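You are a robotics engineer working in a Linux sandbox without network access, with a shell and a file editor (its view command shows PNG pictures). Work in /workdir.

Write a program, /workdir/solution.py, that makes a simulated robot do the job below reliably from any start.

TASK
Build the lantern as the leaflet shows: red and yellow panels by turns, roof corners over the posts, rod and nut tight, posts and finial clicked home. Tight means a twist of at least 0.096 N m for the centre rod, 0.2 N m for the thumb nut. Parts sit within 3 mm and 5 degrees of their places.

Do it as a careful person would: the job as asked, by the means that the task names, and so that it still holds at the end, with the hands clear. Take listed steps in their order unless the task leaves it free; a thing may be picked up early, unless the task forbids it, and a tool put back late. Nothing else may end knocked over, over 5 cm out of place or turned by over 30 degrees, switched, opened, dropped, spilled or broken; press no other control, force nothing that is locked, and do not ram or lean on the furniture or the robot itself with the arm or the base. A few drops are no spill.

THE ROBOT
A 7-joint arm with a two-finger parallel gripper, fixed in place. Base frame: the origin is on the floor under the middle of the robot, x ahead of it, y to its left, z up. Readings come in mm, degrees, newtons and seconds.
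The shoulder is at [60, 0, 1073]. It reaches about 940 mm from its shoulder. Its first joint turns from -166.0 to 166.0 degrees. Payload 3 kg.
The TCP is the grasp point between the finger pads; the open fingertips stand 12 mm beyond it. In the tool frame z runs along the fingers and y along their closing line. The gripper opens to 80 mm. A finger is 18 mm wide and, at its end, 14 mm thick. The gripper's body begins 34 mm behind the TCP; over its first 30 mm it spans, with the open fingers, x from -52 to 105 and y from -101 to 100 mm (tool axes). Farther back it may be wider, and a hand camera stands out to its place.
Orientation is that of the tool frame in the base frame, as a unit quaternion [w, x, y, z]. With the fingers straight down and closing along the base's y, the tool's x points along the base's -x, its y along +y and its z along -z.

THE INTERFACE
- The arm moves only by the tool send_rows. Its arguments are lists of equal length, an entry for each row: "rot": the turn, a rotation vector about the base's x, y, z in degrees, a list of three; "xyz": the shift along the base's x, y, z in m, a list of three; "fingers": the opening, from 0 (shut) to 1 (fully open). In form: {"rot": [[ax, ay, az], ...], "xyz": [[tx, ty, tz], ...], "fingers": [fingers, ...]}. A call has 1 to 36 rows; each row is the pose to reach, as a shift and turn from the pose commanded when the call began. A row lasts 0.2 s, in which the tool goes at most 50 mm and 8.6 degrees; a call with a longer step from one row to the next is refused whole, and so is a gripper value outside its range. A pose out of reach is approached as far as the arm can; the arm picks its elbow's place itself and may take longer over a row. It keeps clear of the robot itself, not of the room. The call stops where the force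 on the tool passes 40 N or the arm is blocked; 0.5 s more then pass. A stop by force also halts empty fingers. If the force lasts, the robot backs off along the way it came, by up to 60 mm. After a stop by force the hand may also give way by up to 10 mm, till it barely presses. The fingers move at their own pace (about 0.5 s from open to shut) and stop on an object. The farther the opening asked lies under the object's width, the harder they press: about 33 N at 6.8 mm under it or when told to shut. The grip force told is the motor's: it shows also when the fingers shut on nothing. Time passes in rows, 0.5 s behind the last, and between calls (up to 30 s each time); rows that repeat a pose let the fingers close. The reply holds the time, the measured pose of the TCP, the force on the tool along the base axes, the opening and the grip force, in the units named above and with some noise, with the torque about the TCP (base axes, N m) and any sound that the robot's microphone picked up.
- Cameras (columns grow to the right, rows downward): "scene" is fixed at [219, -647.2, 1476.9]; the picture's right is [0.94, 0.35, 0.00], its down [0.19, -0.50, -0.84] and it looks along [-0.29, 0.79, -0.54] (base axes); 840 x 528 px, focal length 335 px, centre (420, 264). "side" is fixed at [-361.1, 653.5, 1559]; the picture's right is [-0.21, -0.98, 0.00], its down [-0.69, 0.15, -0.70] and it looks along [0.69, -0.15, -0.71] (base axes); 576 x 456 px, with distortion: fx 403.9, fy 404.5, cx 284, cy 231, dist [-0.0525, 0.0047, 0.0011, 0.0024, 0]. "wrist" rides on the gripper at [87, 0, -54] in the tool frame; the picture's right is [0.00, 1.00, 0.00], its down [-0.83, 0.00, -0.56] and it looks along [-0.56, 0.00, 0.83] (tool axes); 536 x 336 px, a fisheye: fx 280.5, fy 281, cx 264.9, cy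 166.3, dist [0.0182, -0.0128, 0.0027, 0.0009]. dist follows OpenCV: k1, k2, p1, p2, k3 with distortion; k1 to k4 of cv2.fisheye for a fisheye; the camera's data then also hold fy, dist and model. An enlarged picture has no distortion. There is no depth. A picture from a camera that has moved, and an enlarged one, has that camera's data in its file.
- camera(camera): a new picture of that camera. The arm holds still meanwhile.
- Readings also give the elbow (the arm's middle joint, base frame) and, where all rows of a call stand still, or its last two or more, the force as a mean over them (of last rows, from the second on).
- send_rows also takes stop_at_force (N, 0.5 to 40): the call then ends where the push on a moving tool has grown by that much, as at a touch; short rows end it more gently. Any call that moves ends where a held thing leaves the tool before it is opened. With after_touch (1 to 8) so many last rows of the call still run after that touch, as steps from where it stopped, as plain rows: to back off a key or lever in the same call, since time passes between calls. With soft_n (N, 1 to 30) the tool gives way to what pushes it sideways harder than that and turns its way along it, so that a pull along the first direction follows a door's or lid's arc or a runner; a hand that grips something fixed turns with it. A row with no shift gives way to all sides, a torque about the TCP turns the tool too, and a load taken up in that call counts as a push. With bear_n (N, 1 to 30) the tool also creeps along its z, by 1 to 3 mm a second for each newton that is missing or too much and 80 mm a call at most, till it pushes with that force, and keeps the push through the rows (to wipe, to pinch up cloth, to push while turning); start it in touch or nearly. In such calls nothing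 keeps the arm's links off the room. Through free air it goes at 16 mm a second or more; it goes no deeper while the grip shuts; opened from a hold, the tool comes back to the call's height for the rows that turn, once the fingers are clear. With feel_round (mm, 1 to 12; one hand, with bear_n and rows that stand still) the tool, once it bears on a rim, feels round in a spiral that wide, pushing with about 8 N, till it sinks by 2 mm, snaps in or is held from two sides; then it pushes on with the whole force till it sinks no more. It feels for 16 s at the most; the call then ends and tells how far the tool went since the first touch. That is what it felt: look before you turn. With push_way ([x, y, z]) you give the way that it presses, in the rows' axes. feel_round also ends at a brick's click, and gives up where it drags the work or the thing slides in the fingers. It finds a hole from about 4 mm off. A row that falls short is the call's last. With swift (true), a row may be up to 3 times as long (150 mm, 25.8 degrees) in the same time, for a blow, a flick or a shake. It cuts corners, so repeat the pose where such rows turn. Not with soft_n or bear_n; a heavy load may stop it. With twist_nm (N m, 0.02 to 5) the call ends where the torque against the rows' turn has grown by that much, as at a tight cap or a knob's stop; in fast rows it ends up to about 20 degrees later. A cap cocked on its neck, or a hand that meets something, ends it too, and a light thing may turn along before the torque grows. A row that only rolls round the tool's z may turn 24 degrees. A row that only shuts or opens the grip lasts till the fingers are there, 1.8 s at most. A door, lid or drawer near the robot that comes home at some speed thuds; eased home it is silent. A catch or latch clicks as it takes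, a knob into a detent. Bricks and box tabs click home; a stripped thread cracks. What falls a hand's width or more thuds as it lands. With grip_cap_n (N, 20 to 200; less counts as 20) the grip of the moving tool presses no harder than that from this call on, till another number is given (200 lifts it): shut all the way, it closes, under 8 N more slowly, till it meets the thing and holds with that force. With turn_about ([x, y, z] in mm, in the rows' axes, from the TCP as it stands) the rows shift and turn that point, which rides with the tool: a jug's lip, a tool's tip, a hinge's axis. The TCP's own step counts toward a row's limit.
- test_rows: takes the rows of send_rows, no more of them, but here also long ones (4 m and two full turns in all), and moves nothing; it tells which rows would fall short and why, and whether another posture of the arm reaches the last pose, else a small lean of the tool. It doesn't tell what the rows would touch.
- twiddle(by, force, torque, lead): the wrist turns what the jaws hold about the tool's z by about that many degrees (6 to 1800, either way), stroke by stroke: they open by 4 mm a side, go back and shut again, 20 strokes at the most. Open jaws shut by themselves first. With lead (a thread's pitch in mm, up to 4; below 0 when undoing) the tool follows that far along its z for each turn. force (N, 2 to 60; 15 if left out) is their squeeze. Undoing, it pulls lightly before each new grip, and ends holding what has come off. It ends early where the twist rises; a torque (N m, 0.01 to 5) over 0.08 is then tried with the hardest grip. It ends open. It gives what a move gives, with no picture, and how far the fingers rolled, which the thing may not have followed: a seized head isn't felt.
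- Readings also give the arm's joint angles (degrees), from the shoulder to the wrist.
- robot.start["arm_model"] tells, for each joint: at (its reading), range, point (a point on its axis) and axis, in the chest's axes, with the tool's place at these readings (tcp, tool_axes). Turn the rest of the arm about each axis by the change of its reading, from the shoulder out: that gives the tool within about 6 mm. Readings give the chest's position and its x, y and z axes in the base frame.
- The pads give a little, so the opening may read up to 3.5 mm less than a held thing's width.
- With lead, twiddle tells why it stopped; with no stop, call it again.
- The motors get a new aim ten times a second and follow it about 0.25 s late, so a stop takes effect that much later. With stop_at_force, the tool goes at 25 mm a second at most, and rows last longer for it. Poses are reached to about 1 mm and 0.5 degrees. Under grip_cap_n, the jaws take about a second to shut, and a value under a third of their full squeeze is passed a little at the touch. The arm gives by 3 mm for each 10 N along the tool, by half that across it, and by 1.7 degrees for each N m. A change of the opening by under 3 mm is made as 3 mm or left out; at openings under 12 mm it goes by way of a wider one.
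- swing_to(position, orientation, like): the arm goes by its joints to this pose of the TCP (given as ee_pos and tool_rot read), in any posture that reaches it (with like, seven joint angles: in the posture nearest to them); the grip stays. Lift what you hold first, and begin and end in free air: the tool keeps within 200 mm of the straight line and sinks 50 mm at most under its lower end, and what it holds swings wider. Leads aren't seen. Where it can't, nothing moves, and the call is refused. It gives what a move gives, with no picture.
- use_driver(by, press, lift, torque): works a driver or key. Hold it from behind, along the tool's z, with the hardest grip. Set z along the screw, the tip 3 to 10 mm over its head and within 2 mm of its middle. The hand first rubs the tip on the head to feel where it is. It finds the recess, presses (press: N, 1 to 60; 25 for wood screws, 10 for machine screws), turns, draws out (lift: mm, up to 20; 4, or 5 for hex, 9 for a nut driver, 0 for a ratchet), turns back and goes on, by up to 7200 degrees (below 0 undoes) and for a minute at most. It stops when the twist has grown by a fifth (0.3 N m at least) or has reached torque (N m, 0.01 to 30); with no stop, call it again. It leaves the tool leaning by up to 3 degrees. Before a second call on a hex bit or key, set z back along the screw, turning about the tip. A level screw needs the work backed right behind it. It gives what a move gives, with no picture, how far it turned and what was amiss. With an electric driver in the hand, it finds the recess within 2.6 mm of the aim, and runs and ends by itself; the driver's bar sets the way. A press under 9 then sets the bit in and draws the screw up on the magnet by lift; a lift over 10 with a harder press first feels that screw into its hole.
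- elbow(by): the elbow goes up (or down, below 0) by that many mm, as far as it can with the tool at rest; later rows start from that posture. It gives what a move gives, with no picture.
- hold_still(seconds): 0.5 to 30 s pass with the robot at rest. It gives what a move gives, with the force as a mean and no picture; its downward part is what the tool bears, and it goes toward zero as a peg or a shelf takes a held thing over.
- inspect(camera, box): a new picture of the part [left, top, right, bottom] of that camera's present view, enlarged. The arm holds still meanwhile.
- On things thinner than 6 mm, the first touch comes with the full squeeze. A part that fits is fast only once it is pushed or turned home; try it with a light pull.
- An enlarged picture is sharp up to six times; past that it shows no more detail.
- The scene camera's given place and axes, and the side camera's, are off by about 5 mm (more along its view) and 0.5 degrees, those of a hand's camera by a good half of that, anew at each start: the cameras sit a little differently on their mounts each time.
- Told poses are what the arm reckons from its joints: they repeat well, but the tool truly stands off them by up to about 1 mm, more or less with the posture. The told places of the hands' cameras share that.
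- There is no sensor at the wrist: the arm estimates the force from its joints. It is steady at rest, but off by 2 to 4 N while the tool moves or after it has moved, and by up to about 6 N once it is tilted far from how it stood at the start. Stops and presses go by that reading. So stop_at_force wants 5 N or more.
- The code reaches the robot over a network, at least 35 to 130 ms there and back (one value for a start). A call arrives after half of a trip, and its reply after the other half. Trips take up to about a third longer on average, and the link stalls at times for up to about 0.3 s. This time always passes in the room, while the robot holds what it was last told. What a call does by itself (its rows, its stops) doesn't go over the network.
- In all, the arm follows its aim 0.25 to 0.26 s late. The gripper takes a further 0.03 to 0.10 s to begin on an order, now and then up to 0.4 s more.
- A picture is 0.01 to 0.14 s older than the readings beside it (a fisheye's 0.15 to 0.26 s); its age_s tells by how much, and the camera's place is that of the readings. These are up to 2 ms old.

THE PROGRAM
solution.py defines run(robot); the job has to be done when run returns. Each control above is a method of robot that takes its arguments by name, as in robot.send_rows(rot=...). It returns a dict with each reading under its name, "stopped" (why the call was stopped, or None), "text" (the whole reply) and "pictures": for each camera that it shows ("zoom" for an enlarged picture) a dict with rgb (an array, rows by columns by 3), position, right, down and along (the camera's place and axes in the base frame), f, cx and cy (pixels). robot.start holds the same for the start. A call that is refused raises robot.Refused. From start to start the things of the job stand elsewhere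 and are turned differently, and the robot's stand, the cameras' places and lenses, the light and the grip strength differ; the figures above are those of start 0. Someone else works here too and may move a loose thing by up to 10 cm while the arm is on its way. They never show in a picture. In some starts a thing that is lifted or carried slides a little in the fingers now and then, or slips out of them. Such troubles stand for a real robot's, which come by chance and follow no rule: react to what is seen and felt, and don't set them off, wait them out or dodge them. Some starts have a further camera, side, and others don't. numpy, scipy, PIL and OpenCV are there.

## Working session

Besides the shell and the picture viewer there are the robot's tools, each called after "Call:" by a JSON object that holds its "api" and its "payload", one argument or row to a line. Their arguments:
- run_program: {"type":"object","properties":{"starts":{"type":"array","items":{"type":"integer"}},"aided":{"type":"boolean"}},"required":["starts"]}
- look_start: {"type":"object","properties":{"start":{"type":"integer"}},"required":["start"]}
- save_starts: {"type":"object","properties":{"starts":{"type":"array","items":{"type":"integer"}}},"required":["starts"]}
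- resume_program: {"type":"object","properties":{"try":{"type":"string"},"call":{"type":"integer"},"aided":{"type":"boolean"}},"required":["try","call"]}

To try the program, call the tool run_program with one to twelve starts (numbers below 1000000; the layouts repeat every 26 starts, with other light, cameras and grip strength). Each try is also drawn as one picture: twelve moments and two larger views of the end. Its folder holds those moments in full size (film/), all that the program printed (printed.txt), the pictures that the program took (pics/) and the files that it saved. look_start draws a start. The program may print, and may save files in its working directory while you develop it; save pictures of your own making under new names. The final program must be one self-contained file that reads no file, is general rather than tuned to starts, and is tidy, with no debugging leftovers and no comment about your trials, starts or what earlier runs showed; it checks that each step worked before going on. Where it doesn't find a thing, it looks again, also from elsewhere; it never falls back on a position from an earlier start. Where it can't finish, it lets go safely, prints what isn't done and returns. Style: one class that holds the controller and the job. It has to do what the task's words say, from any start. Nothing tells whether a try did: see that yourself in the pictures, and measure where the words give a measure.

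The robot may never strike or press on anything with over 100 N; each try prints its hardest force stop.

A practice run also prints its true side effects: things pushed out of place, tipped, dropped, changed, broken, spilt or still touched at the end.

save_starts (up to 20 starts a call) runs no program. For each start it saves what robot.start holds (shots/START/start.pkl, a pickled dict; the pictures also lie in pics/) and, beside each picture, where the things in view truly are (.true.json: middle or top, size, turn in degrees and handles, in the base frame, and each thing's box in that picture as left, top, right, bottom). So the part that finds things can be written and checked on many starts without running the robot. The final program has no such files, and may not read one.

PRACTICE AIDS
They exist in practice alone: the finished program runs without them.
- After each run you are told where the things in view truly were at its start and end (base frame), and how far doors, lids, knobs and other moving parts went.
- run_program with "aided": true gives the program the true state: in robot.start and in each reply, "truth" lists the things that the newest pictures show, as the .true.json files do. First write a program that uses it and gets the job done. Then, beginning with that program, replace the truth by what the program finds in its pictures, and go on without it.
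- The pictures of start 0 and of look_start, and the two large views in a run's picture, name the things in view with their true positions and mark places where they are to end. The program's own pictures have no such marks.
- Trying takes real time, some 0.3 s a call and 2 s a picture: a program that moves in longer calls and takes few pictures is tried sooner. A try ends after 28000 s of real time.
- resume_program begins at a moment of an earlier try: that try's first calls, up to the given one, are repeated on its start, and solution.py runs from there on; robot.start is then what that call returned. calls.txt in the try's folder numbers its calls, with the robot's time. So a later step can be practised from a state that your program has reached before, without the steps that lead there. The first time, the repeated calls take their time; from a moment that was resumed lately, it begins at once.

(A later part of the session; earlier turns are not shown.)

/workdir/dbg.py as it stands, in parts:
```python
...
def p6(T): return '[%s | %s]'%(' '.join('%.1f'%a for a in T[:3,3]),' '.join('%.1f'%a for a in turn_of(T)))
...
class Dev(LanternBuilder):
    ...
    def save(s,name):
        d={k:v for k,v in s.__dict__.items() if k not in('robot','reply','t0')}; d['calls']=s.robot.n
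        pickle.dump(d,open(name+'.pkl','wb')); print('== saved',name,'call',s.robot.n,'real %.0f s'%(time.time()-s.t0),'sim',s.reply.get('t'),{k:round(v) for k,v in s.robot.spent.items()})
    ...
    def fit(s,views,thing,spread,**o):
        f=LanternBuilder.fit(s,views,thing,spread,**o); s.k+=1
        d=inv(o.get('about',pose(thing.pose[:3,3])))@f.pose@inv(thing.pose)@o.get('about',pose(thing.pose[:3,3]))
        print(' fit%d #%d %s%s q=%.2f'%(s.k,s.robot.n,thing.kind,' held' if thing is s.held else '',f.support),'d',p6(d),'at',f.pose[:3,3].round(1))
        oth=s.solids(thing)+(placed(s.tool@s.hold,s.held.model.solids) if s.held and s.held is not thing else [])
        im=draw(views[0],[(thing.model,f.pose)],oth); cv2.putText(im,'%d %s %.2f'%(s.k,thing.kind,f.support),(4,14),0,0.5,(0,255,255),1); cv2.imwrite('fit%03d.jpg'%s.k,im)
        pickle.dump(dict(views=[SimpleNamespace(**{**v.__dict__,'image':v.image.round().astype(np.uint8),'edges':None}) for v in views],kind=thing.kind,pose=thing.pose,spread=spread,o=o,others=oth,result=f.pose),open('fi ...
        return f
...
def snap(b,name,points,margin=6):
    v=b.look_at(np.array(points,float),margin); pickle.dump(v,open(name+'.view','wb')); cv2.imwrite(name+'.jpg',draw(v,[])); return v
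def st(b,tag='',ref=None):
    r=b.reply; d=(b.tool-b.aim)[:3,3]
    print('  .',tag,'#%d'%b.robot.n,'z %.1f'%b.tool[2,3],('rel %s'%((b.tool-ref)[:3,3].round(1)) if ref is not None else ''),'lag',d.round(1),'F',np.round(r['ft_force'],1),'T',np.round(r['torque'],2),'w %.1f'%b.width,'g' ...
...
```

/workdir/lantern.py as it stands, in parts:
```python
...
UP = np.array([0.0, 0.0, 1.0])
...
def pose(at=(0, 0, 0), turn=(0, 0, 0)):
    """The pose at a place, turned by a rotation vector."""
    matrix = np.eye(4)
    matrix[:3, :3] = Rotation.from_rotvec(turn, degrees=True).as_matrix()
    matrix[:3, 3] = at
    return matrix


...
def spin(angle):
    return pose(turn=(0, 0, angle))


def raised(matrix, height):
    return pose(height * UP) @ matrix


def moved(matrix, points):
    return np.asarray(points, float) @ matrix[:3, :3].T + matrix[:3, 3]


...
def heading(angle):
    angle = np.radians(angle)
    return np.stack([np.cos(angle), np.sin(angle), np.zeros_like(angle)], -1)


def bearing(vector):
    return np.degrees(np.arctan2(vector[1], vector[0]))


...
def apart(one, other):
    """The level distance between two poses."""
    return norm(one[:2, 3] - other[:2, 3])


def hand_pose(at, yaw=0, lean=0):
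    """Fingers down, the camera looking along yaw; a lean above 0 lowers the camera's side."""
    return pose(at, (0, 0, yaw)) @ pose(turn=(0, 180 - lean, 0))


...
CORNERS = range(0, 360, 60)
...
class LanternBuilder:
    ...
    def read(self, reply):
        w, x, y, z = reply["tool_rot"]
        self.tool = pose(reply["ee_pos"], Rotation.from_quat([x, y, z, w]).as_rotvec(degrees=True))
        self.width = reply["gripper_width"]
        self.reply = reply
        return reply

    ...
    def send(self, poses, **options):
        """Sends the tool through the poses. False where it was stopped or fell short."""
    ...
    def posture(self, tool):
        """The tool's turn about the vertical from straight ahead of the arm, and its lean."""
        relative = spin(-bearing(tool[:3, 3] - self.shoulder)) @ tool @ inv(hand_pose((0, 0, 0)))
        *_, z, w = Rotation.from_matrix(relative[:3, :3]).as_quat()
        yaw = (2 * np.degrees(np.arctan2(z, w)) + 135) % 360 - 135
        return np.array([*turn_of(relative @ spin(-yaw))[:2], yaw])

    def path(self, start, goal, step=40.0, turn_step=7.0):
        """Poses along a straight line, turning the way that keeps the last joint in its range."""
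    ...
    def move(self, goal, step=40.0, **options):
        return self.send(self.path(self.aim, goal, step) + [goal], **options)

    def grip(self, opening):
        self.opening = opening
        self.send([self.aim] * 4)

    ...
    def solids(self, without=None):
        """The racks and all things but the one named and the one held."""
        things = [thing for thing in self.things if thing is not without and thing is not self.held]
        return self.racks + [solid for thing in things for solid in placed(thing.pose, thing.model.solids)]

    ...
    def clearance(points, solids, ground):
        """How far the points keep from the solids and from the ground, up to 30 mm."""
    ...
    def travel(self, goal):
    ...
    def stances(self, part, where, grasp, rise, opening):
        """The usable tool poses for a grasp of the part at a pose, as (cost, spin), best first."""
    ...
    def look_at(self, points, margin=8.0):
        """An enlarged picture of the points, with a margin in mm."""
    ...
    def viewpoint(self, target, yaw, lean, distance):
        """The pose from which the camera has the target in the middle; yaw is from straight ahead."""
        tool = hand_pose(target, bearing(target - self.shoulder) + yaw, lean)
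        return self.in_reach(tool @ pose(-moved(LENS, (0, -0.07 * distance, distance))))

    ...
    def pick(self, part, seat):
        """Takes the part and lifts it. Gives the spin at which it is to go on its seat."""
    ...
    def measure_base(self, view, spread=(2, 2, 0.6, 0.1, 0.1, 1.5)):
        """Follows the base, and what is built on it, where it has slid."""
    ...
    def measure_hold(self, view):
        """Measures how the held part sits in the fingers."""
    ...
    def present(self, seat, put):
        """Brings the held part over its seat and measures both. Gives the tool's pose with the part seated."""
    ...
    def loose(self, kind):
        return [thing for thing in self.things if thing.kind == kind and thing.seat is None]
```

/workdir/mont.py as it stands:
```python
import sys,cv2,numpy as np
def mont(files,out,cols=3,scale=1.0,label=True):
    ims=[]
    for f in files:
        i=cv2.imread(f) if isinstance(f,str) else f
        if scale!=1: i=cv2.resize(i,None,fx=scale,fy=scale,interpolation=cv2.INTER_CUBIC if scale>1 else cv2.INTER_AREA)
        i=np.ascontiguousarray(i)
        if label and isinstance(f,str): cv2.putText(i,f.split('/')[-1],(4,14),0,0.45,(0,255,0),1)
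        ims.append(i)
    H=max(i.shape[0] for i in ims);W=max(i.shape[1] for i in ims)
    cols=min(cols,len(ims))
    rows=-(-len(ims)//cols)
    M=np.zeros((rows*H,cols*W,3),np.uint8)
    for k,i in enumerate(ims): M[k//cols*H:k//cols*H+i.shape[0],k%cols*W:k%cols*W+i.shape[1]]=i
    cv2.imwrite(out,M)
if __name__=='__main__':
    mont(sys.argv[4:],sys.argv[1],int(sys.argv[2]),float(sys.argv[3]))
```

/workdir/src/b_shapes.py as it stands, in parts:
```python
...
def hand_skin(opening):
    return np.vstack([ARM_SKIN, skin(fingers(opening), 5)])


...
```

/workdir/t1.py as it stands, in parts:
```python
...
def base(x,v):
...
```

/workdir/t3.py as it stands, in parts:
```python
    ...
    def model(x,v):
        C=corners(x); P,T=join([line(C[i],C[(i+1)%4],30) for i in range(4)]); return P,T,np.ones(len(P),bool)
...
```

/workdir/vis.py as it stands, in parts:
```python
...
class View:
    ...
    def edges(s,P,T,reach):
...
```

Call:
{"api": "resume_program", "payload": {
  "try": "021_start0",
  "call": 43
}}

```text
start 0: the program crashed; ended at 85 s after 1 calls; force stops 0; side effects: none; picture: runs/022_start0/film.png
truly, at the start (base frame, mm): lantern base middle [444.0, 513.0, 763.0], turned -124.0 degrees; red panel middle [595.0, 412.0, 814.0], turned -133.0 degrees; yellow panel middle [704.0, 309.0, 814.0], turned -133.0 degrees; red panel middle [632.0, 378.0, 814.0], turned -133.0 degrees; yellow panel middle [741.0, 274.0, 814.0], turned -133.0 degrees; red panel middle [668.0, 343.0, 814.0], turned -133.0 degrees; yellow panel middle [777.0, 240.0, 814.0], turned -133.0 degrees; tube lamp middle [638.0, 130.0, 785.0], turned 79.0 degrees; spoked top frame middle [539.0, 258.0, 760.0], turned -43.0 degrees; lantern roof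 middle [198.0, 636.0, 772.0], turned -46.0 degrees; centre rod middle [137.0, 793.0, 848.0], turned 44.0 degrees; thumb nut middle [602.0, 85.0, 754.0], turned 56.0 degrees; roof finial middle [34.0, 696.0, 759.0], turned -135.0 degrees; corner post middle [191.0, 859.0, 820.0], turned 44.0 degrees; corner post middle [226.0, 823.0, 820.0], turned 44.0 degrees; corner post middle [260.0, 787.0, 820.0], turned 44.0 degrees
truly, at the end (base frame, mm): lantern base middle [444.0, 512.0, 763.0], turned -124.0 degrees; red panel middle [595.0, 412.0, 814.0], turned -133.0 degrees; yellow panel middle [704.0, 309.0, 814.0], turned -133.0 degrees; red panel middle [632.0, 378.0, 814.0], turned -133.0 degrees; yellow panel middle [741.0, 274.0, 814.0], turned -133.0 degrees; red panel middle [668.0, 343.0, 814.0], turned -133.0 degrees; yellow panel middle [777.0, 240.0, 814.0], turned -133.0 degrees; tube lamp middle [638.0, 130.0, 785.0], turned 79.0 degrees; spoked top frame middle [539.0, 258.0, 760.0], turned -43.0 degrees; lantern roof middle [198.0, 636.0, 772.0], turned -46.0 degrees; centre rod middle [444.0, 512.0, 881.0], turned -111.0 degrees; thumb nut middle [602.0, 85.0, 754.0], turned 56.0 degrees; roof finial middle [31.0, 699.0, 759.0], turned 158.0 degrees; corner post middle [191.0, 859.0, 820.0], turned 44.0 degrees; corner post middle [226.0, 823.0, 820.0], turned 44.0 degrees; corner post middle [260.0, 787.0, 820.0], turned 44.0 degrees
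Traceback (most recent call last):
  File "solution.py", line 10, in run
    b.send([H(y) for y in np.linspace(b.posture(b.aim)[2],190,14)[1:]]+[H(190)])
    ~~~~~~^^^^^^^^^^^^^^^^^^^^^^^^^^^^^^^^^^^^^^^^^^^^^^^^^^^^^^^^^^^^^^^^^^^^^^
  File "/workdir/lantern.py", line 546, in send
    reply = self.read(self.robot.send_rows(**self.rows(chunk), **options))
                      ~~~~~~~~~~~~~~~~~~~~^^^^^^^^^^^^^^^^^^^^^^^^^^^^^^^
  File "/workdir/dbg.py", line 18, in g
    s.n+=1; t=time.time(); o=f(**k); s.spent[name]=s.spent.get(name,0)+time.time()-t
                             ~^^^^^
Refused: row 1 steps farther than a row can; nothing moved
```

```bash
cd /workdir; cat > solution.py <<'E'
import sys; sys.path.insert(0,'/workdir')
from dbg import *
def run(robot):
    b=Dev(robot,('021_start0','started'))
    rod=b.loose('rod')[0]; seat=pose(34*UP)
    top=b.base.pose@seat@pose(184*UP); az=bearing(top[:3,3]-b.shoulder)
    H=lambda yaw: hand_pose(top[:3,3],az+yaw)
    roll=lambda a: [b.aim@spin(x) for x in np.linspace(0,a,int(abs(a)/22)+2)[1:]]
    b.opening=18
    for k in range(10):
        b.send(roll(b.posture(b.aim)[2]-190)); b.move(H(190))
        b.opening=0; b.send([b.aim]*2); st(b,'shut',top)
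        r=roll(290); b.send([b.aim]*3+r+r[-1:]*2,bear_n=6); st(b,'turned',top)
        b.opening=18; b.send([b.aim]*2); st(b,'open',top)
    b.save('tight')
E
```

```text
(no output)
```

Call:
{"api": "resume_program", "payload": {
  "try": "021_start0",
  "call": 43
}}

```text
start 0: the program ran to its end; ended at 203 s after 50 calls; force stops 0; side effects: none; picture: runs/023_start0/film.png
truly, at the start (base frame, mm): lantern base middle [444.0, 513.0, 763.0], turned -124.0 degrees; red panel middle [595.0, 412.0, 814.0], turned -133.0 degrees; yellow panel middle [704.0, 309.0, 814.0], turned -133.0 degrees; red panel middle [632.0, 378.0, 814.0], turned -133.0 degrees; yellow panel middle [741.0, 274.0, 814.0], turned -133.0 degrees; red panel middle [668.0, 343.0, 814.0], turned -133.0 degrees; yellow panel middle [777.0, 240.0, 814.0], turned -133.0 degrees; tube lamp middle [638.0, 130.0, 785.0], turned 79.0 degrees; spoked top frame middle [539.0, 258.0, 760.0], turned -43.0 degrees; lantern roof middle [198.0, 636.0, 772.0], turned -46.0 degrees; centre rod middle [137.0, 793.0, 848.0], turned 44.0 degrees; thumb nut middle [602.0, 85.0, 754.0], turned 56.0 degrees; roof finial middle [34.0, 696.0, 759.0], turned -135.0 degrees; corner post middle [191.0, 859.0, 820.0], turned 44.0 degrees; corner post middle [226.0, 823.0, 820.0], turned 44.0 degrees; corner post middle [260.0, 787.0, 820.0], turned 44.0 degrees
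truly, at the end (base frame, mm): lantern base middle [442.0, 514.0, 763.0], turned -125.0 degrees; red panel middle [595.0, 412.0, 814.0], turned -133.0 degrees; yellow panel middle [704.0, 309.0, 814.0], turned -133.0 degrees; red panel middle [632.0, 378.0, 814.0], turned -133.0 degrees; yellow panel middle [741.0, 274.0, 814.0], turned -133.0 degrees; red panel middle [668.0, 343.0, 814.0], turned -133.0 degrees; yellow panel middle [777.0, 240.0, 814.0], turned -133.0 degrees; tube lamp middle [638.0, 130.0, 785.0], turned 79.0 degrees; spoked top frame middle [539.0, 258.0, 760.0], turned -43.0 degrees; lantern roof middle [198.0, 636.0, 772.0], turned -46.0 degrees; centre rod middle [442.0, 514.0, 874.0], turned 175.0 degrees; thumb nut middle [602.0, 85.0, 754.0], turned 56.0 degrees; roof finial middle [31.0, 699.0, 759.0], turned 158.0 degrees; corner post middle [191.0, 859.0, 820.0], turned 44.0 degrees; corner post middle [226.0, 823.0, 820.0], turned 44.0 degrees; corner post middle [260.0, 787.0, 820.0], turned 44.0 degrees
61 z 956.2 rel [-0.6  0.  -2.2] lag [-0.6  0.  -2.2] F [-4.  -0.4  0.2] T [-0.07 -0.23  0.36] w 7.6 g 32.9 
  . turned #62 z 955.1 rel [-0.1 -0.1 -3.3] lag [0. 0. 0.] F [-4.8 -1.3  5.9] T [-0.17 -0.23  0.13] w 7.6 g 32.8 
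  . open #63 z 955.0 rel [-0.2 -0.2 -3.4] lag [-0.1 -0.1 -0.1] F [-1.8 -0.1  0.4] T [-0.17 -0.17  0.17] w 17.5 g 0.1 
  . shut #66 z 955.1 rel [-0.5  0.2 -3.3] lag [-0.5  0.2 -3.3] F [-2.9 -0.4  0.1] T [-0.15 -0.46  0.3 ] w 7.4 g 33.2 
  . turned #67 z 954.1 rel [-0.4  0.1 -4.3] lag [0. 0. 0.] F [-3.7 -2.5  4.9] T [-0.08 -0.26  0.53] w 7.4 g 32.7 
  . open #68 z 954.1 rel [-0.5  0.1 -4.3] lag [-0.1  0.   0. ] F [-2.8 -1.2  1.1] T [-0.04 -0.26  0.49] w 18.4 g 0.0 
  . shut #71 z 955.6 rel [-0.5  0.1 -2.8] lag [-0.5  0.1 -2.8] F [-4.2 -1.6  0.1] T [ 0.04 -0.51  0.26] w 7.6 g 32.9 
  . turned #72 z 954.5 rel [-0.4  0.1 -3.9] lag [0. 0. 0.] F [-5.6 -0.1  6.8] T [-0.4  -0.06  0.22] w 7.6 g 33.2 
  . open #73 z 954.4 rel [-0.4  0.  -4. ] lag [ 0.  -0.1 -0.1] F [-1.2  2.6  0.8] T [-0.35 -0.19  0.22] w 17.6 g 0.1 
  . shut #76 z 955.2 rel [-0.1 -0.4 -3.2] lag [-0.1 -0.4 -3.2] F [-3.8  1.   0.4] T [-0.15 -0.34  0.12] w 7.6 g 32.7 
  . turned #77 z 954.5 rel [ 0.7 -0.9 -3.9] lag [0. 0. 0.] F [-5. -2.  5.] T [-0.34 -0.12  0.41] w 7.4 g 32.7 
  . open #78 z 954.6 rel [ 0.8 -1.  -3.8] lag [ 0.1 -0.1  0.1] F [-2.4  0.3 -1.4] T [-0.23 -0.34  0.41] w 18.4 g 0.0 
  . shut #81 z 955.1 rel [-0.2  0.5 -3.3] lag [-0.2  0.5 -3.3] F [-2.6  0.8  0.8] T [-0.22 -0.33  0.17] w 7.6 g 33.1 
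  . turned #82 z 954.8 rel [-0.1  0.  -3.6] lag [0. 0. 0.] F [-3.9 -4.9  6. ] T [-0.24 -0.31  0.36] w 7.4 g 32.5 
  . open #83 z 954.7 rel [-0.2  0.  -3.7] lag [-0.1  0.  -0.1] F [-2.6 -0.2 -0.1] T [-0.16 -0.37  0.3 ] w 18.4 g 0.1 
  . shut #86 z 955.4 rel [ 0.1  0.7 -3. ] lag [ 0.1  0.7 -3. ] F [-2.4  0.6  0.5] T [-0.34 -0.2   0.36] w 7.6 g 33.2 
  . turned #87 z 955.0 rel [ 0.3 -0.4 -3.4] lag [0. 0. 0.] F [-4.3 -4.5  7.3] T [-0.38 -0.28  0.21] w 7.4 g 33.1 
  . open #88 z 955.0 rel [ 0.4 -0.5 -3.4] lag [ 0.1 -0.1  0. ] F [-2.1 -0.1 -0.1] T [-0.32 -0.31  0.21] w 18.4 g 0.0 
  . shut #91 z 954.9 rel [-0.3  0.8 -3.5] lag [-0.3  0.8 -3.5] F [-2.3 -0.1 -0.9] T [-0.09 -0.32  0.36] w 7.6 g 32.6 
  . turned #92 z 954.6 rel [ 0.  -0.5 -3.8] lag [0. 0. 0.] F [-6.4 -7.1  7.8] T [-0.2  -0.46  0.38] w 7.4 g 33.2 
  . open #93 z 954.6 rel [ 0.  -0.6 -3.8] lag [ 0.  -0.1  0. ] F [-4.   0.4 -0.7] T [-0.37 -0.42  0.19] w 18.4 g 0.1 
== saved tight call 93 real 141 s sim 202.9 {'send_rows': 141}
```

```bash
cd /workdir; head -14 runs/023_start0/printed.txt
```

```text
  . shut #46 z 954.7 rel [-0.5 -0.6 -3.7] lag [-0.5 -0.6 -3.7] F [-1.8 -2.8  2.4] T [ 0.13 -0.27  0.44] w 7.6 g 32.9 
  . turned #47 z 953.6 rel [ 0.6 -0.3 -4.8] lag [0. 0. 0.] F [-0.9 -3.6  3.6] T [ 0.12 -0.5   0.37] w 7.6 g 33.5 
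  . open #48 z 953.6 rel [ 0.7 -0.4 -4.8] lag [ 0.1 -0.1  0. ] F [-1.9 -2.1  0. ] T [ 0.22 -0.43  0.3 ] w 17.5 g 0.0 
  . shut #51 z 954.5 rel [-1.   0.  -3.9] lag [-1.   0.  -3.9] F [-4.  -2.   0.9] T [ 0.13 -0.6   0.27] w 7.4 g 33.0 
  . turned #52 z 953.5 rel [-0.5 -0.1 -4.9] lag [0. 0. 0.] F [-1.9 -3.7  5.2] T [-0.12 -0.37  0.16] w 7.4 g 33.1 
  . open #53 z 953.4 rel [-0.5 -0.2 -5. ] lag [ 0.  -0.1 -0.1] F [-3.5 -1.7 -0.5] T [-0.03 -0.42  0.16] w 18.4 g 0.1 
  . shut #56 z 955.4 rel [-0.8  0.4 -3. ] lag [-0.8  0.4 -3. ] F [-0.4  1.9 -0.2] T [-0.14 -0.38  0.35] w 7.6 g 33.3 
  . turned #57 z 954.0 rel [-0.9  0.4 -4.4] lag [0. 0. 0.] F [-2.  -1.4  3.4] T [ 0.   -0.36  0.11] w 7.6 g 33.0 
  . open #58 z 954.0 rel [-0.9  0.3 -4.4] lag [ 0.  -0.1  0. ] F [-2.3 -0.6 -0.4] T [-0.01 -0.43  0.15] w 17.6 g 0.0 
  . shut #61 z 956.2 rel [-0.6  0.  -2.2] lag [-0.6  0.  -2.2] F [-4.  -0.4  0.2] T [-0.07 -0.23  0.36] w 7.6 g 32.9 
  . turned #62 z 955.1 rel [-0.1 -0.1 -3.3] lag [0. 0. 0.] F [-4.8 -1.3  5.9] T [-0.17 -0.23  0.13] w 7.6 g 32.8 
  . open #63 z 955.0 rel [-0.2 -0.2 -3.4] lag [-0.1 -0.1 -0.1] F [-1.8 -0.1  0.4] T [-0.17 -0.17  0.17] w 17.5 g 0.1 
  . shut #66 z 955.1 rel [-0.5  0.2 -3.3] lag [-0.5  0.2 -3.3] F [-2.9 -0.4  0.1] T [-0.15 -0.46  0.3 ] w 7.4 g 33.2 
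  . turned #67 z 954.1 rel [-0.4  0.1 -4.3] lag [0. 0. 0.] F [-3.7 -2.5  4.9] T [-0.08 -0.26  0.53] w 7.4 g 32.7 
```

```bash
cd /workdir; cat > solution.py <<'E'
import sys; sys.path.insert(0,'/workdir')
from dbg import *
def run(robot):
    b=Dev(robot,('023_start0','tight'))
    roll=lambda a,s=22: [b.aim@spin(x) for x in np.linspace(0,a,int(abs(a)/s)+2)[1:]]
    def base():
        v=b.look_at(moved(b.base.pose,b.base.model.edges[:,:3]),0); b.measure_base(v,(3,3,0.5,0.1,0.1,10))
    b.send(roll(b.posture(b.aim)[2]-120)); base()
    def home(yaw):
        top=b.base.pose@pose(218*UP); g=hand_pose(top[:3,3],bearing(top[:3,3]-b.shoulder)+yaw); b.opening=18; b.move(g); b.aim=b.tool; b.move(g); return g
    for tw in (0.1,0.13,0.16,0.2,0.25):
        g=home(120); b.grip(0); b.send([b.aim]*3,bear_n=6)
        b.send(roll(40,2.1),bear_n=6,twist_nm=tw); print('twist',tw,'turned %.1f'%(120-b.posture(b.tool)[2])); b.grip(18)
    base()
    for tq in (0.11,0.14):
        g=home(120); r=b.read(b.robot.twiddle(by=40,force=33,torque=tq,lead=1.25)); b.aim=b.tool; print(tq,r['fingers rolled'],r['strokes'],r['stopped']); base()
    b.save('tested')
E
```

```text
(no output)
```

Call:
{"api": "resume_program", "payload": {
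  "try": "023_start0",
  "call": 93
}}

```text
start 0: the program ran to its end; ended at 269 s after 41 calls; force stops 0; side effects: none; picture: runs/024_start0/film.png
truly, at the start (base frame, mm): lantern base middle [444.0, 513.0, 763.0], turned -124.0 degrees; red panel middle [595.0, 412.0, 814.0], turned -133.0 degrees; yellow panel middle [704.0, 309.0, 814.0], turned -133.0 degrees; red panel middle [632.0, 378.0, 814.0], turned -133.0 degrees; yellow panel middle [741.0, 274.0, 814.0], turned -133.0 degrees; red panel middle [668.0, 343.0, 814.0], turned -133.0 degrees; yellow panel middle [777.0, 240.0, 814.0], turned -133.0 degrees; tube lamp middle [638.0, 130.0, 785.0], turned 79.0 degrees; spoked top frame middle [539.0, 258.0, 760.0], turned -43.0 degrees; lantern roof middle [198.0, 636.0, 772.0], turned -46.0 degrees; centre rod middle [137.0, 793.0, 848.0], turned 44.0 degrees; thumb nut middle [602.0, 85.0, 754.0], turned 56.0 degrees; roof finial middle [34.0, 696.0, 759.0], turned -135.0 degrees; corner post middle [191.0, 859.0, 820.0], turned 44.0 degrees; corner post middle [226.0, 823.0, 820.0], turned 44.0 degrees; corner post middle [260.0, 787.0, 820.0], turned 44.0 degrees
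truly, at the end (base frame, mm): lantern base middle [442.0, 514.0, 763.0], turned -125.0 degrees; red panel middle [595.0, 412.0, 814.0], turned -133.0 degrees; yellow panel middle [704.0, 309.0, 814.0], turned -133.0 degrees; red panel middle [632.0, 378.0, 814.0], turned -133.0 degrees; yellow panel middle [741.0, 274.0, 814.0], turned -133.0 degrees; red panel middle [668.0, 343.0, 814.0], turned -133.0 degrees; yellow panel middle [777.0, 240.0, 814.0], turned -133.0 degrees; tube lamp middle [638.0, 130.0, 785.0], turned 79.0 degrees; spoked top frame middle [539.0, 258.0, 760.0], turned -43.0 degrees; lantern roof middle [198.0, 636.0, 772.0], turned -46.0 degrees; centre rod middle [442.0, 514.0, 874.0], turned -179.0 degrees; thumb nut middle [602.0, 85.0, 754.0], turned 56.0 degrees; roof finial middle [31.0, 699.0, 759.0], turned 158.0 degrees; corner post middle [191.0, 859.0, 820.0], turned 44.0 degrees; corner post middle [226.0, 823.0, 820.0], turned 44.0 degrees; corner post middle [260.0, 787.0, 820.0], turned 44.0 degrees
 fit8 #95 base q=0.99 d [-1.3 0.6 -0.2 | -0.0 0.0 -1.1] at [442.1 513.2 740.2]
   #100 send_rows {'bear_n': 6, 'twist_nm': 0.1}: stopped in row 2: the torque grew by the amount asked; the commanded pose is now the measured one
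twist 0.1 turned 0.2
   #106 send_rows {'bear_n': 6, 'twist_nm': 0.13}: stopped in row 3: the torque grew by the amount asked; the commanded pose is now the measured one
twist 0.13 turned 1.5
   #112 send_rows {'bear_n': 6, 'twist_nm': 0.16}: stopped in row 4: the torque grew by the amount asked; the commanded pose is now the measured one
twist 0.16 turned 3.3
   #118 send_rows {'bear_n': 6, 'twist_nm': 0.2}: stopped in row 3: the torque grew by the amount asked; the commanded pose is now the measured one
twist 0.2 turned 1.0
   #124 send_rows {'bear_n': 6, 'twist_nm': 0.25}: stopped in row 6: the torque grew by the amount asked; the commanded pose is now the measured one
twist 0.25 turned 9.4
 fit9 #126 base q=0.99 d [-0.5 0.3 -0.0 | -0.0 0.0 -0.4] at [441.5 513.4 740.2]
   #129 twiddle {'by': 40, 'force': 33, 'torque': 0.11, 'lead': 1.25}: stopped: the twist at the wrist rose to the torque asked for
0.11 1.0 2 the twist at the wrist rose to the torque asked for
 fit10 #130 base q=0.99 d [-0.2 0.1 0.1 | -0.0 0.0 0.0] at [441.3 513.5 740.2]
   #133 twiddle {'by': 40, 'force': 33, 'torque': 0.14, 'lead': 1.25}: stopped: the twist at the wrist rose to the torque asked for
0.14 2.0 2 the twist at the wrist rose to the torque asked for
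 fit11 #134 base q=0.99 d [0.0 -0.0 0.1 | -0.0 0.0 -0.0] at [441.3 513.5 740.3]
== saved tested call 134 real 82 s sim 268.5 {'send_rows': 52, 'inspect': 4, 'twiddle': 24}
```

```bash
cd /workdir
cat > solution.py <<'E'
import sys; sys.path.insert(0,'/workdir')
from dbg import *
def run(robot):
    b=Dev(robot,('024_start0','tested'))
    rod=b.loose('rod')[0]; rod.seat=pose(34*UP); rod.pose=b.base.pose@rod.seat
    b.grip(24); b.move(raised(b.aim,40))
    lamp=b.loose('lamp')[0]; seat=pose(34*UP)
    put=b.pick(lamp,seat); st(b,'picked'); 
    home=b.present(seat,put); print(b.posture(home)); b.save('lamp_over')
    b.move(home@pose()if 0 else raised(home,212)); st(b,'over',home)
    for h in (190,130,100,40,12,3,-3):
        b.move(raised(home,h),10 if h>10 else 2,stop_at_force=10); st(b,'down',home)
    b.grip(54); st(b,'open',home); b.held=None; lamp.seat=seat; lamp.pose=b.base.pose@seat
    b.move(b.aim@pose(-35*UP)); st(b,'back')
    v=b.look_at(moved(lamp.pose,lamp.model.skin)); b.fit([v],lamp,(1,1,2,0.5,0.5,0))
    b.save('lamp_in')
E
```

```text
(no output)
```

Call:
{"api": "resume_program", "payload": {
  "try": "024_start0",
  "call": 134
}}

```text
start 0: the program crashed; ended at 291 s after 13 calls; force stops 0; side effects: nl light is still touched; picture: runs/025_start0/film.png
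truly, at the start (base frame, mm): lantern base middle [444.0, 513.0, 763.0], turned -124.0 degrees; red panel middle [595.0, 412.0, 814.0], turned -133.0 degrees; yellow panel middle [704.0, 309.0, 814.0], turned -133.0 degrees; red panel middle [632.0, 378.0, 814.0], turned -133.0 degrees; yellow panel middle [741.0, 274.0, 814.0], turned -133.0 degrees; red panel middle [668.0, 343.0, 814.0], turned -133.0 degrees; yellow panel middle [777.0, 240.0, 814.0], turned -133.0 degrees; tube lamp middle [638.0, 130.0, 785.0], turned 79.0 degrees; spoked top frame middle [539.0, 258.0, 760.0], turned -43.0 degrees; lantern roof middle [198.0, 636.0, 772.0], turned -46.0 degrees; centre rod middle [137.0, 793.0, 848.0], turned 44.0 degrees; thumb nut middle [602.0, 85.0, 754.0], turned 56.0 degrees; roof finial middle [34.0, 696.0, 759.0], turned -135.0 degrees; corner post middle [191.0, 859.0, 820.0], turned 44.0 degrees; corner post middle [226.0, 823.0, 820.0], turned 44.0 degrees; corner post middle [260.0, 787.0, 820.0], turned 44.0 degrees
truly, at the end (base frame, mm): lantern base middle [442.0, 514.0, 763.0], turned -125.0 degrees; red panel middle [595.0, 412.0, 814.0], turned -133.0 degrees; yellow panel middle [704.0, 309.0, 814.0], turned -133.0 degrees; red panel middle [632.0, 378.0, 814.0], turned -133.0 degrees; yellow panel middle [741.0, 274.0, 814.0], turned -133.0 degrees; red panel middle [668.0, 343.0, 814.0], turned -133.0 degrees; yellow panel middle [777.0, 240.0, 814.0], turned -133.0 degrees; tube lamp middle [441.0, 514.0, 1023.0], turned 149.0 degrees; spoked top frame middle [539.0, 258.0, 760.0], turned -43.0 degrees; lantern roof middle [198.0, 636.0, 772.0], turned -46.0 degrees; centre rod middle [442.0, 514.0, 874.0], turned -179.0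 degrees; thumb nut middle [602.0, 85.0, 754.0], turned 56.0 degrees; roof finial middle [31.0, 699.0, 759.0], turned 158.0 degrees; corner post middle [191.0, 859.0, 820.0], turned 44.0 degrees; corner post middle [226.0, 823.0, 820.0], turned 44.0 degrees; corner post middle [260.0, 787.0, 820.0], turned 44.0 degrees
 plan lamp pick [ 16. -52.  17.] 420 put spin 75 tests 1 1.0s
 fit12 #140 lamp q=0.80 d [-0.0 0.2 0.2 | 0.0 0.0 0.0] at [638.1 130.2 748.1]
  . picked #144 z 844.4  lag [-0.2 -0.3 -0.4] F [-3.1  1.1 -0.7] T [-0.18 -0.19 -0.09] w 35.3 g 32.9 
 fit13 #147 base q=0.00 d [-0.0 0.0 -0.0 | 0.0 0.0 0.0] at [441.3 513.5 740.3]
Traceback (most recent call last):
  File "solution.py", line 9, in run
    home=b.present(seat,put); print(b.posture(home)); b.save('lamp_over')
  File "/workdir/lantern.py", line 868, in present
    self.measure_base(view)
    ~~~~~~~~~~~~~~~~~^^^^^^
  File "/workdir/lantern.py", line 847, in measure_base
    raise RuntimeError("the base is not where it was")
RuntimeError: the base is not where it was
```

```bash
cd /workdir; python3 mont.py v/a.png 3 0.8 runs/025_start0/fit01{2,3}.jpg runs/025_start0/film/11*.png
```

```text
(no output)
```

View /workdir/v/a.png

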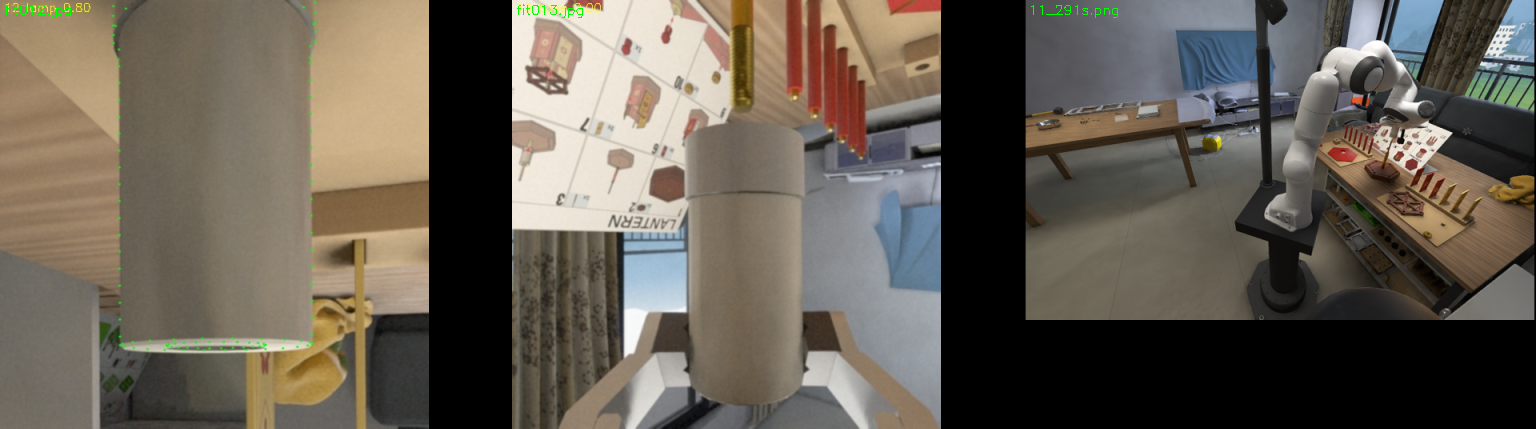

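```bash
cd /workdir; cat > solution.py <<'E'
import sys; sys.path.insert(0,'/workdir')
from dbg import *
def run(robot):
    b=Dev(robot,('024_start0','tested'))
    rod=b.loose('rod')[0]; rod.seat=pose(34*UP); rod.pose=b.base.pose@rod.seat
    b.grip(24); b.move(raised(b.aim,40))
    lamp=b.loose('lamp')[0]; seat=pose(34*UP)
    put=b.pick(lamp,seat); st(b,'picked'); 
    home=b.base.pose@seat@spin(put)@inv(b.hold)
    b.travel(b.viewpoint(moved(b.base.pose,34*UP),b.posture(home)[2],-15,380))
    b.measure_base(b.look_at(moved(b.base.pose,b.base.model.edges[:,:3])))
    home=b.base.pose@seat@spin(put)@inv(b.hold)
    b.travel(raised(home,212)); st(b,'over',home); b.measure_hold(b.look_at(moved(b.tool@b.hold,lamp.model.skin)))
    for h in (190,130,100,40,12,3,-3):
        b.move(raised(home,h),10 if h>10 else 2,stop_at_force=10); st(b,'down',home)
    b.grip(54); st(b,'open',home); b.held=None; lamp.seat=seat; lamp.pose=b.base.pose@seat
    b.move(b.aim@pose(-35*UP)); st(b,'back')
    v=b.look_at(moved(lamp.pose,lamp.model.skin)); b.fit([v],lamp,(1,1,2,0.5,0.5,0))
    b.save('lamp_in')
    posts=sorted(b.loose('post'),key=lambda p:apart(p.pose,pose(b.shoulder)))
    seats=sorted([pose(78*heading(a)+22*UP) for a in CORNERS],key=lambda s:-apart(b.base.pose@s,pose(b.shoulder)))
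    put=b.pick(posts[0],seats[0]); st(b,'picked')
    home=b.present(seats[0],put); print(b.posture(home),'put',put); b.put=put; b.seat=seats[0]; b.save('post_over')
    T=b.tool@b.hold; snap(b,'a',moved(T,[(0,0,-30),(0,0,15)]),12); snap(b,'c',moved(T,[(0,0,100),(0,0,144)]))
E
```

```text
(no output)
```

Call:
{"api": "resume_program", "payload": {
  "try": "024_start0",
  "call": 134
}}

```text
start 0: the program ran to its end; ended at 331 s after 36 calls; force stops 0; side effects: nl post5 is still touched; nl stem is still touched; picture: runs/026_start0/film.png
truly, at the start (base frame, mm): lantern base middle [444.0, 513.0, 763.0], turned -124.0 degrees; red panel middle [595.0, 412.0, 814.0], turned -133.0 degrees; yellow panel middle [704.0, 309.0, 814.0], turned -133.0 degrees; red panel middle [632.0, 378.0, 814.0], turned -133.0 degrees; yellow panel middle [741.0, 274.0, 814.0], turned -133.0 degrees; red panel middle [668.0, 343.0, 814.0], turned -133.0 degrees; yellow panel middle [777.0, 240.0, 814.0], turned -133.0 degrees; tube lamp middle [638.0, 130.0, 785.0], turned 79.0 degrees; spoked top frame middle [539.0, 258.0, 760.0], turned -43.0 degrees; lantern roof middle [198.0, 636.0, 772.0], turned -46.0 degrees; centre rod middle [137.0, 793.0, 848.0], turned 44.0 degrees; thumb nut middle [602.0, 85.0, 754.0], turned 56.0 degrees; roof finial middle [34.0, 696.0, 759.0], turned -135.0 degrees; corner post middle [191.0, 859.0, 820.0], turned 44.0 degrees; corner post middle [226.0, 823.0, 820.0], turned 44.0 degrees; corner post middle [260.0, 787.0, 820.0], turned 44.0 degrees
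truly, at the end (base frame, mm): lantern base middle [442.0, 513.0, 763.0], turned -125.0 degrees; red panel middle [595.0, 412.0, 814.0], turned -133.0 degrees; yellow panel middle [704.0, 309.0, 814.0], turned -133.0 degrees; red panel middle [632.0, 378.0, 814.0], turned -133.0 degrees; yellow panel middle [741.0, 274.0, 814.0], turned -133.0 degrees; red panel middle [668.0, 343.0, 814.0], turned -133.0 degrees; yellow panel middle [777.0, 240.0, 814.0], turned -133.0 degrees; tube lamp middle [442.0, 512.0, 811.0], turned 149.0 degrees; spoked top frame middle [539.0, 258.0, 760.0], turned -43.0 degrees; lantern roof middle [198.0, 636.0, 772.0], turned -46.0 degrees; centre rod middle [442.0, 513.0, 874.0], turned -179.0 degrees; thumb nut middle [602.0, 85.0, 754.0], turned 56.0 degrees; roof finial middle [31.0, 699.0, 759.0], turned 158.0 degrees; corner post middle [191.0, 859.0, 820.0], turned 44.0 degrees; corner post middle [226.0, 823.0, 820.0], turned 44.0 degrees; corner post middle [260.0, 787.0, 820.0], turned 44.0 degrees
 plan lamp pick [ 16. -52.  17.] 420 put spin 75 tests 1 1.3s
 fit12 #140 lamp q=0.67 d [1.7 0.7 0.6 | 0.0 0.0 0.0] at [639.7 130.7 748.5]
  . picked #144 z 845.1  lag [ 0.1 -0.4 -0.1] F [-3.2  1.7 -1. ] T [-0.22 -0.33 -0.09] w 35.3 g 32.7 
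 fit13 #146 base q=0.81 d [-0.0 -0.2 0.0 | 0.0 -0.0 -0.0] at [441.3 513.3 740.3]
  . over #147 z 1053.1 rel [  0.3  -0.1 212.3] lag [ 0.3 -0.1  0.3] F [-3.3  0.3  0.5] T [-0.19 -0.21 -0.17] w 35.3 g 32.8 
 fit14 #148 lamp held q=0.51 d [-0.0 0.1 -0.3 | -0.0 0.0 0.0] at [441.5 513.  986.8]
  . down #149 z 1030.4 rel [  0.1  -0.4 189.6] lag [ 0.1 -0.4 -0.4] F [0.4 1.6 0. ] T [-0.2  -0.06  0.17] w 35.3 g 33.3 
  . down #150 z 970.7 rel [  0.2   0.5 129.9] lag [ 0.2  0.5 -0.1] F [-3.2 -0.5 -1.7] T [-0.04 -0.1  -0.16] w 35.3 g 32.7 
  . down #151 z 941.2 rel [ -0.2   0.1 100.4] lag [-0.2  0.1  0.4] F [-0.4 -0.2 -0.4] T [-0.04 -0.18 -0.03] w 35.3 g 33.1 
  . down #152 z 880.9 rel [-0.5  0.4 40.1] lag [-0.5  0.4  0.1] F [ 0.1 -1.5 -2.3] T [0.23 0.08 0.15] w 35.3 g 32.9 
  . down #153 z 852.5 rel [ 0.   0.4 11.7] lag [ 0.   0.4 -0.3] F [-1.7 -1.1  0.3] T [ 0.16 -0.11  0.04] w 35.3 g 32.9 
  . down #154 z 843.7 rel [0.1 0.7 2.9] lag [ 0.1  0.7 -0.1] F [-1.9  0.1 -1.4] T [-0.01 -0.11  0.04] w 35.3 g 32.9 
  . down #155 z 841.0 rel [0.5 0.5 0.2] lag [0.5 0.5 3.2] F [-3.7  0.7  4.7] T [-0.17 -0.02 -0.09] w 35.3 g 33.0 
  . open #156 z 841.1 rel [0.5 0.4 0.3] lag [0.5 0.4 3.3] F [-3.   0.7 -1.9] T [ 0.07 -0.22 -0.1 ] w 54.4 g 0.1 
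  . back #157 z 857.9  lag [-0.  -0.1 -0.1] F [-2.9  0.1 -0.6] T [ 0.02 -0.09 -0.25] w 54.4 g 0.0 
 fit15 #158 lamp q=0.94 d [0.5 -0.5 -0.3 | 0.1 -0.0 -0.0] at [441.9 512.9 774. ]
== saved lamp_in call 158 real 72 s sim 313.0 {'send_rows': 65, 'test_rows': 1, 'inspect': 4}
 plan post pick [ 0.  0. 23.] 654 put spin 90 tests 1 2.1s
 fit16 #162 post q=0.84 d [1.3 1.9 0.1 | -0.5 0.1 -0.0] at [364.4 679.  747.7]
  . picked #166 z 899.3  lag [-0.  -0.3 -0.4] F [-3.2 -0.4 -0.7] T [-0.16 -0.42  0.02] w 14.8 g 33.2 
 fit17 #168 base q=0.99 d [0.3 0.2 -0.2 | -0.0 -0.0 0.0] at [441.6 513.5 740.1]
 fit18 #168 post held q=0.79 d [-0.0 -0.3 -0.5 | 0.1 -0.0 -0.0] at [486.2 577.7 796.9]
[-0.06 -0.09 76.38] put 90
== saved post_over call 168 real 98 s sim 330.1 {'send_rows': 86, 'test_rows': 2, 'inspect': 6}
```

```bash
cd /workdir; python3 mont.py v/a.png 4 0.7 runs/026_start0/fit*.jpg runs/026_start0/{a,c}.jpg
```

```text
(no output)
```

View /workdir/v/a.png

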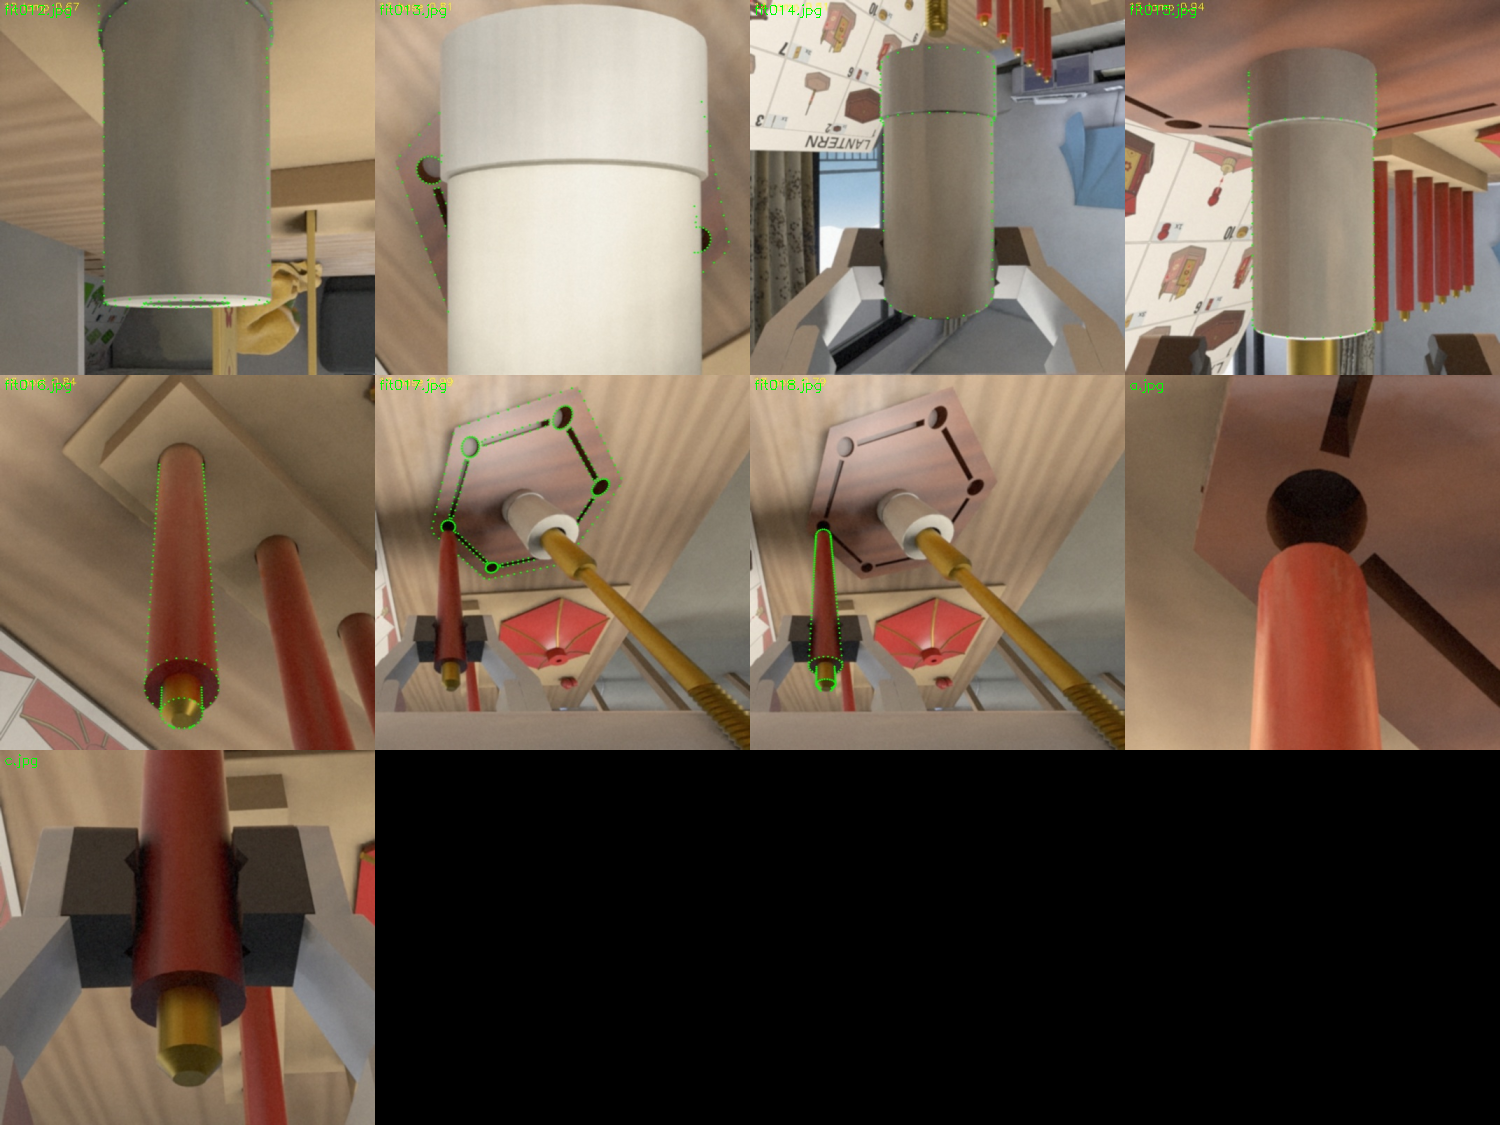

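```bash
cd /workdir; cat > t7.py <<'E'
import sys; sys.path.insert(0,'/workdir')
from dbg import *
class R:
    start={}; Refused=Exception
    def test_rows(s,**k): return {'text':''}
b=Dev(R(),('026_start0','post_over')); b.reply={}
rod=[t for t in b.things if t.kind=='rod'][0]
print(moved(inv(b.tool),moved(rod.pose,[(0,0,200)])))
p=b.held
for put in range(0,360,15):
    T=b.base.pose@b.seat@spin(put)@hand_pose(122*UP)
    print(put,b.posture(T).round(),moved(inv(T),moved(rod.pose,[(0,0,200)])).round(),'%.1f'%b.clearance(moved(T,hand_skin(23)),b.solids(p),-np.inf))
print(b.stances(p,b.base.pose@b.seat,hand_pose(122*UP),35,23))
print(p6(b.hold))
E
python3 t7.py
```

```text
[[ 21.72  74.3  -56.26]]
0 [ -0.   0. -59.] [[ 39. -68. -90.]] 11.4
15 [ -0.   0. -44.] [[ 55. -55. -90.]] 27.4
30 [ -0.   0. -29.] [[ 68. -39. -90.]] 22.2
45 [ -0.   0. -14.] [[ 75. -20. -90.]] 2.4
60 [-0.  0.  1.] [[ 78.  -0. -90.]] -1.1
75 [-0.  0. 16.] [[ 75.  20. -90.]] 2.4
90 [-0.  0. 31.] [[ 68.  39. -90.]] 22.2
105 [-0.  0. 46.] [[ 55.  55. -90.]] 27.4
120 [-0.  0. 61.] [[ 39.  68. -90.]] 11.4
135 [-0.  0. 76.] [[ 20.  75. -90.]] -1.6
150 [-0.  0. 91.] [[  0.  78. -90.]] -1.0
165 [ -0.   0. 106.] [[-20.  75. -90.]] -1.6
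180 [ -0.   0. 121.] [[-39.  68. -90.]] 11.4
195 [ -0.   0. 136.] [[-55.  55. -90.]] 27.4
210 [ -0.   0. 151.] [[-68.  39. -90.]] 20.1
225 [ -0.   0. 166.] [[-75.  20. -90.]] 18.5
240 [ -0.   0. 181.] [[-78.   0. -90.]] 21.4
255 [ -0.   0. 196.] [[-75. -20. -90.]] 18.5
270 [ -0.   0. 211.] [[-68. -39. -90.]] 20.1
285 [  -0.    0. -134.] [[-55. -55. -90.]] 27.4
300 [  -0.    0. -119.] [[-39. -68. -90.]] 11.4
315 [  -0.    0. -104.] [[-20. -75. -90.]] -1.6
330 [ -0.   0. -89.] [[  0. -78. -90.]] -1.0
345 [ -0.   0. -74.] [[ 20. -75. -90.]] -1.6
[(np.float64(4.1126349265406565), 90), (np.float64(4.262634926540656), 105), (np.float64(4.487365073459344), 30), (np.float64(4.6373650734593435), 15), (np.float64(5.162634926540656), 195), (np.float64(5.267080849918987), 120), (np.float64(5.312634926540657), 210), (np.float64(5.462634926540657), 225), (np.float64(5.612634926540656), 240), (np.float64(5.641810996837702), 0), (np.float64(5.867080849919011), 180), (np.float64(17.74196638818525), 75), (np.float64(18.041966388184502), 45)]
[0.2 0.3 121.4 | 69.1 -166.2 0.2]
```

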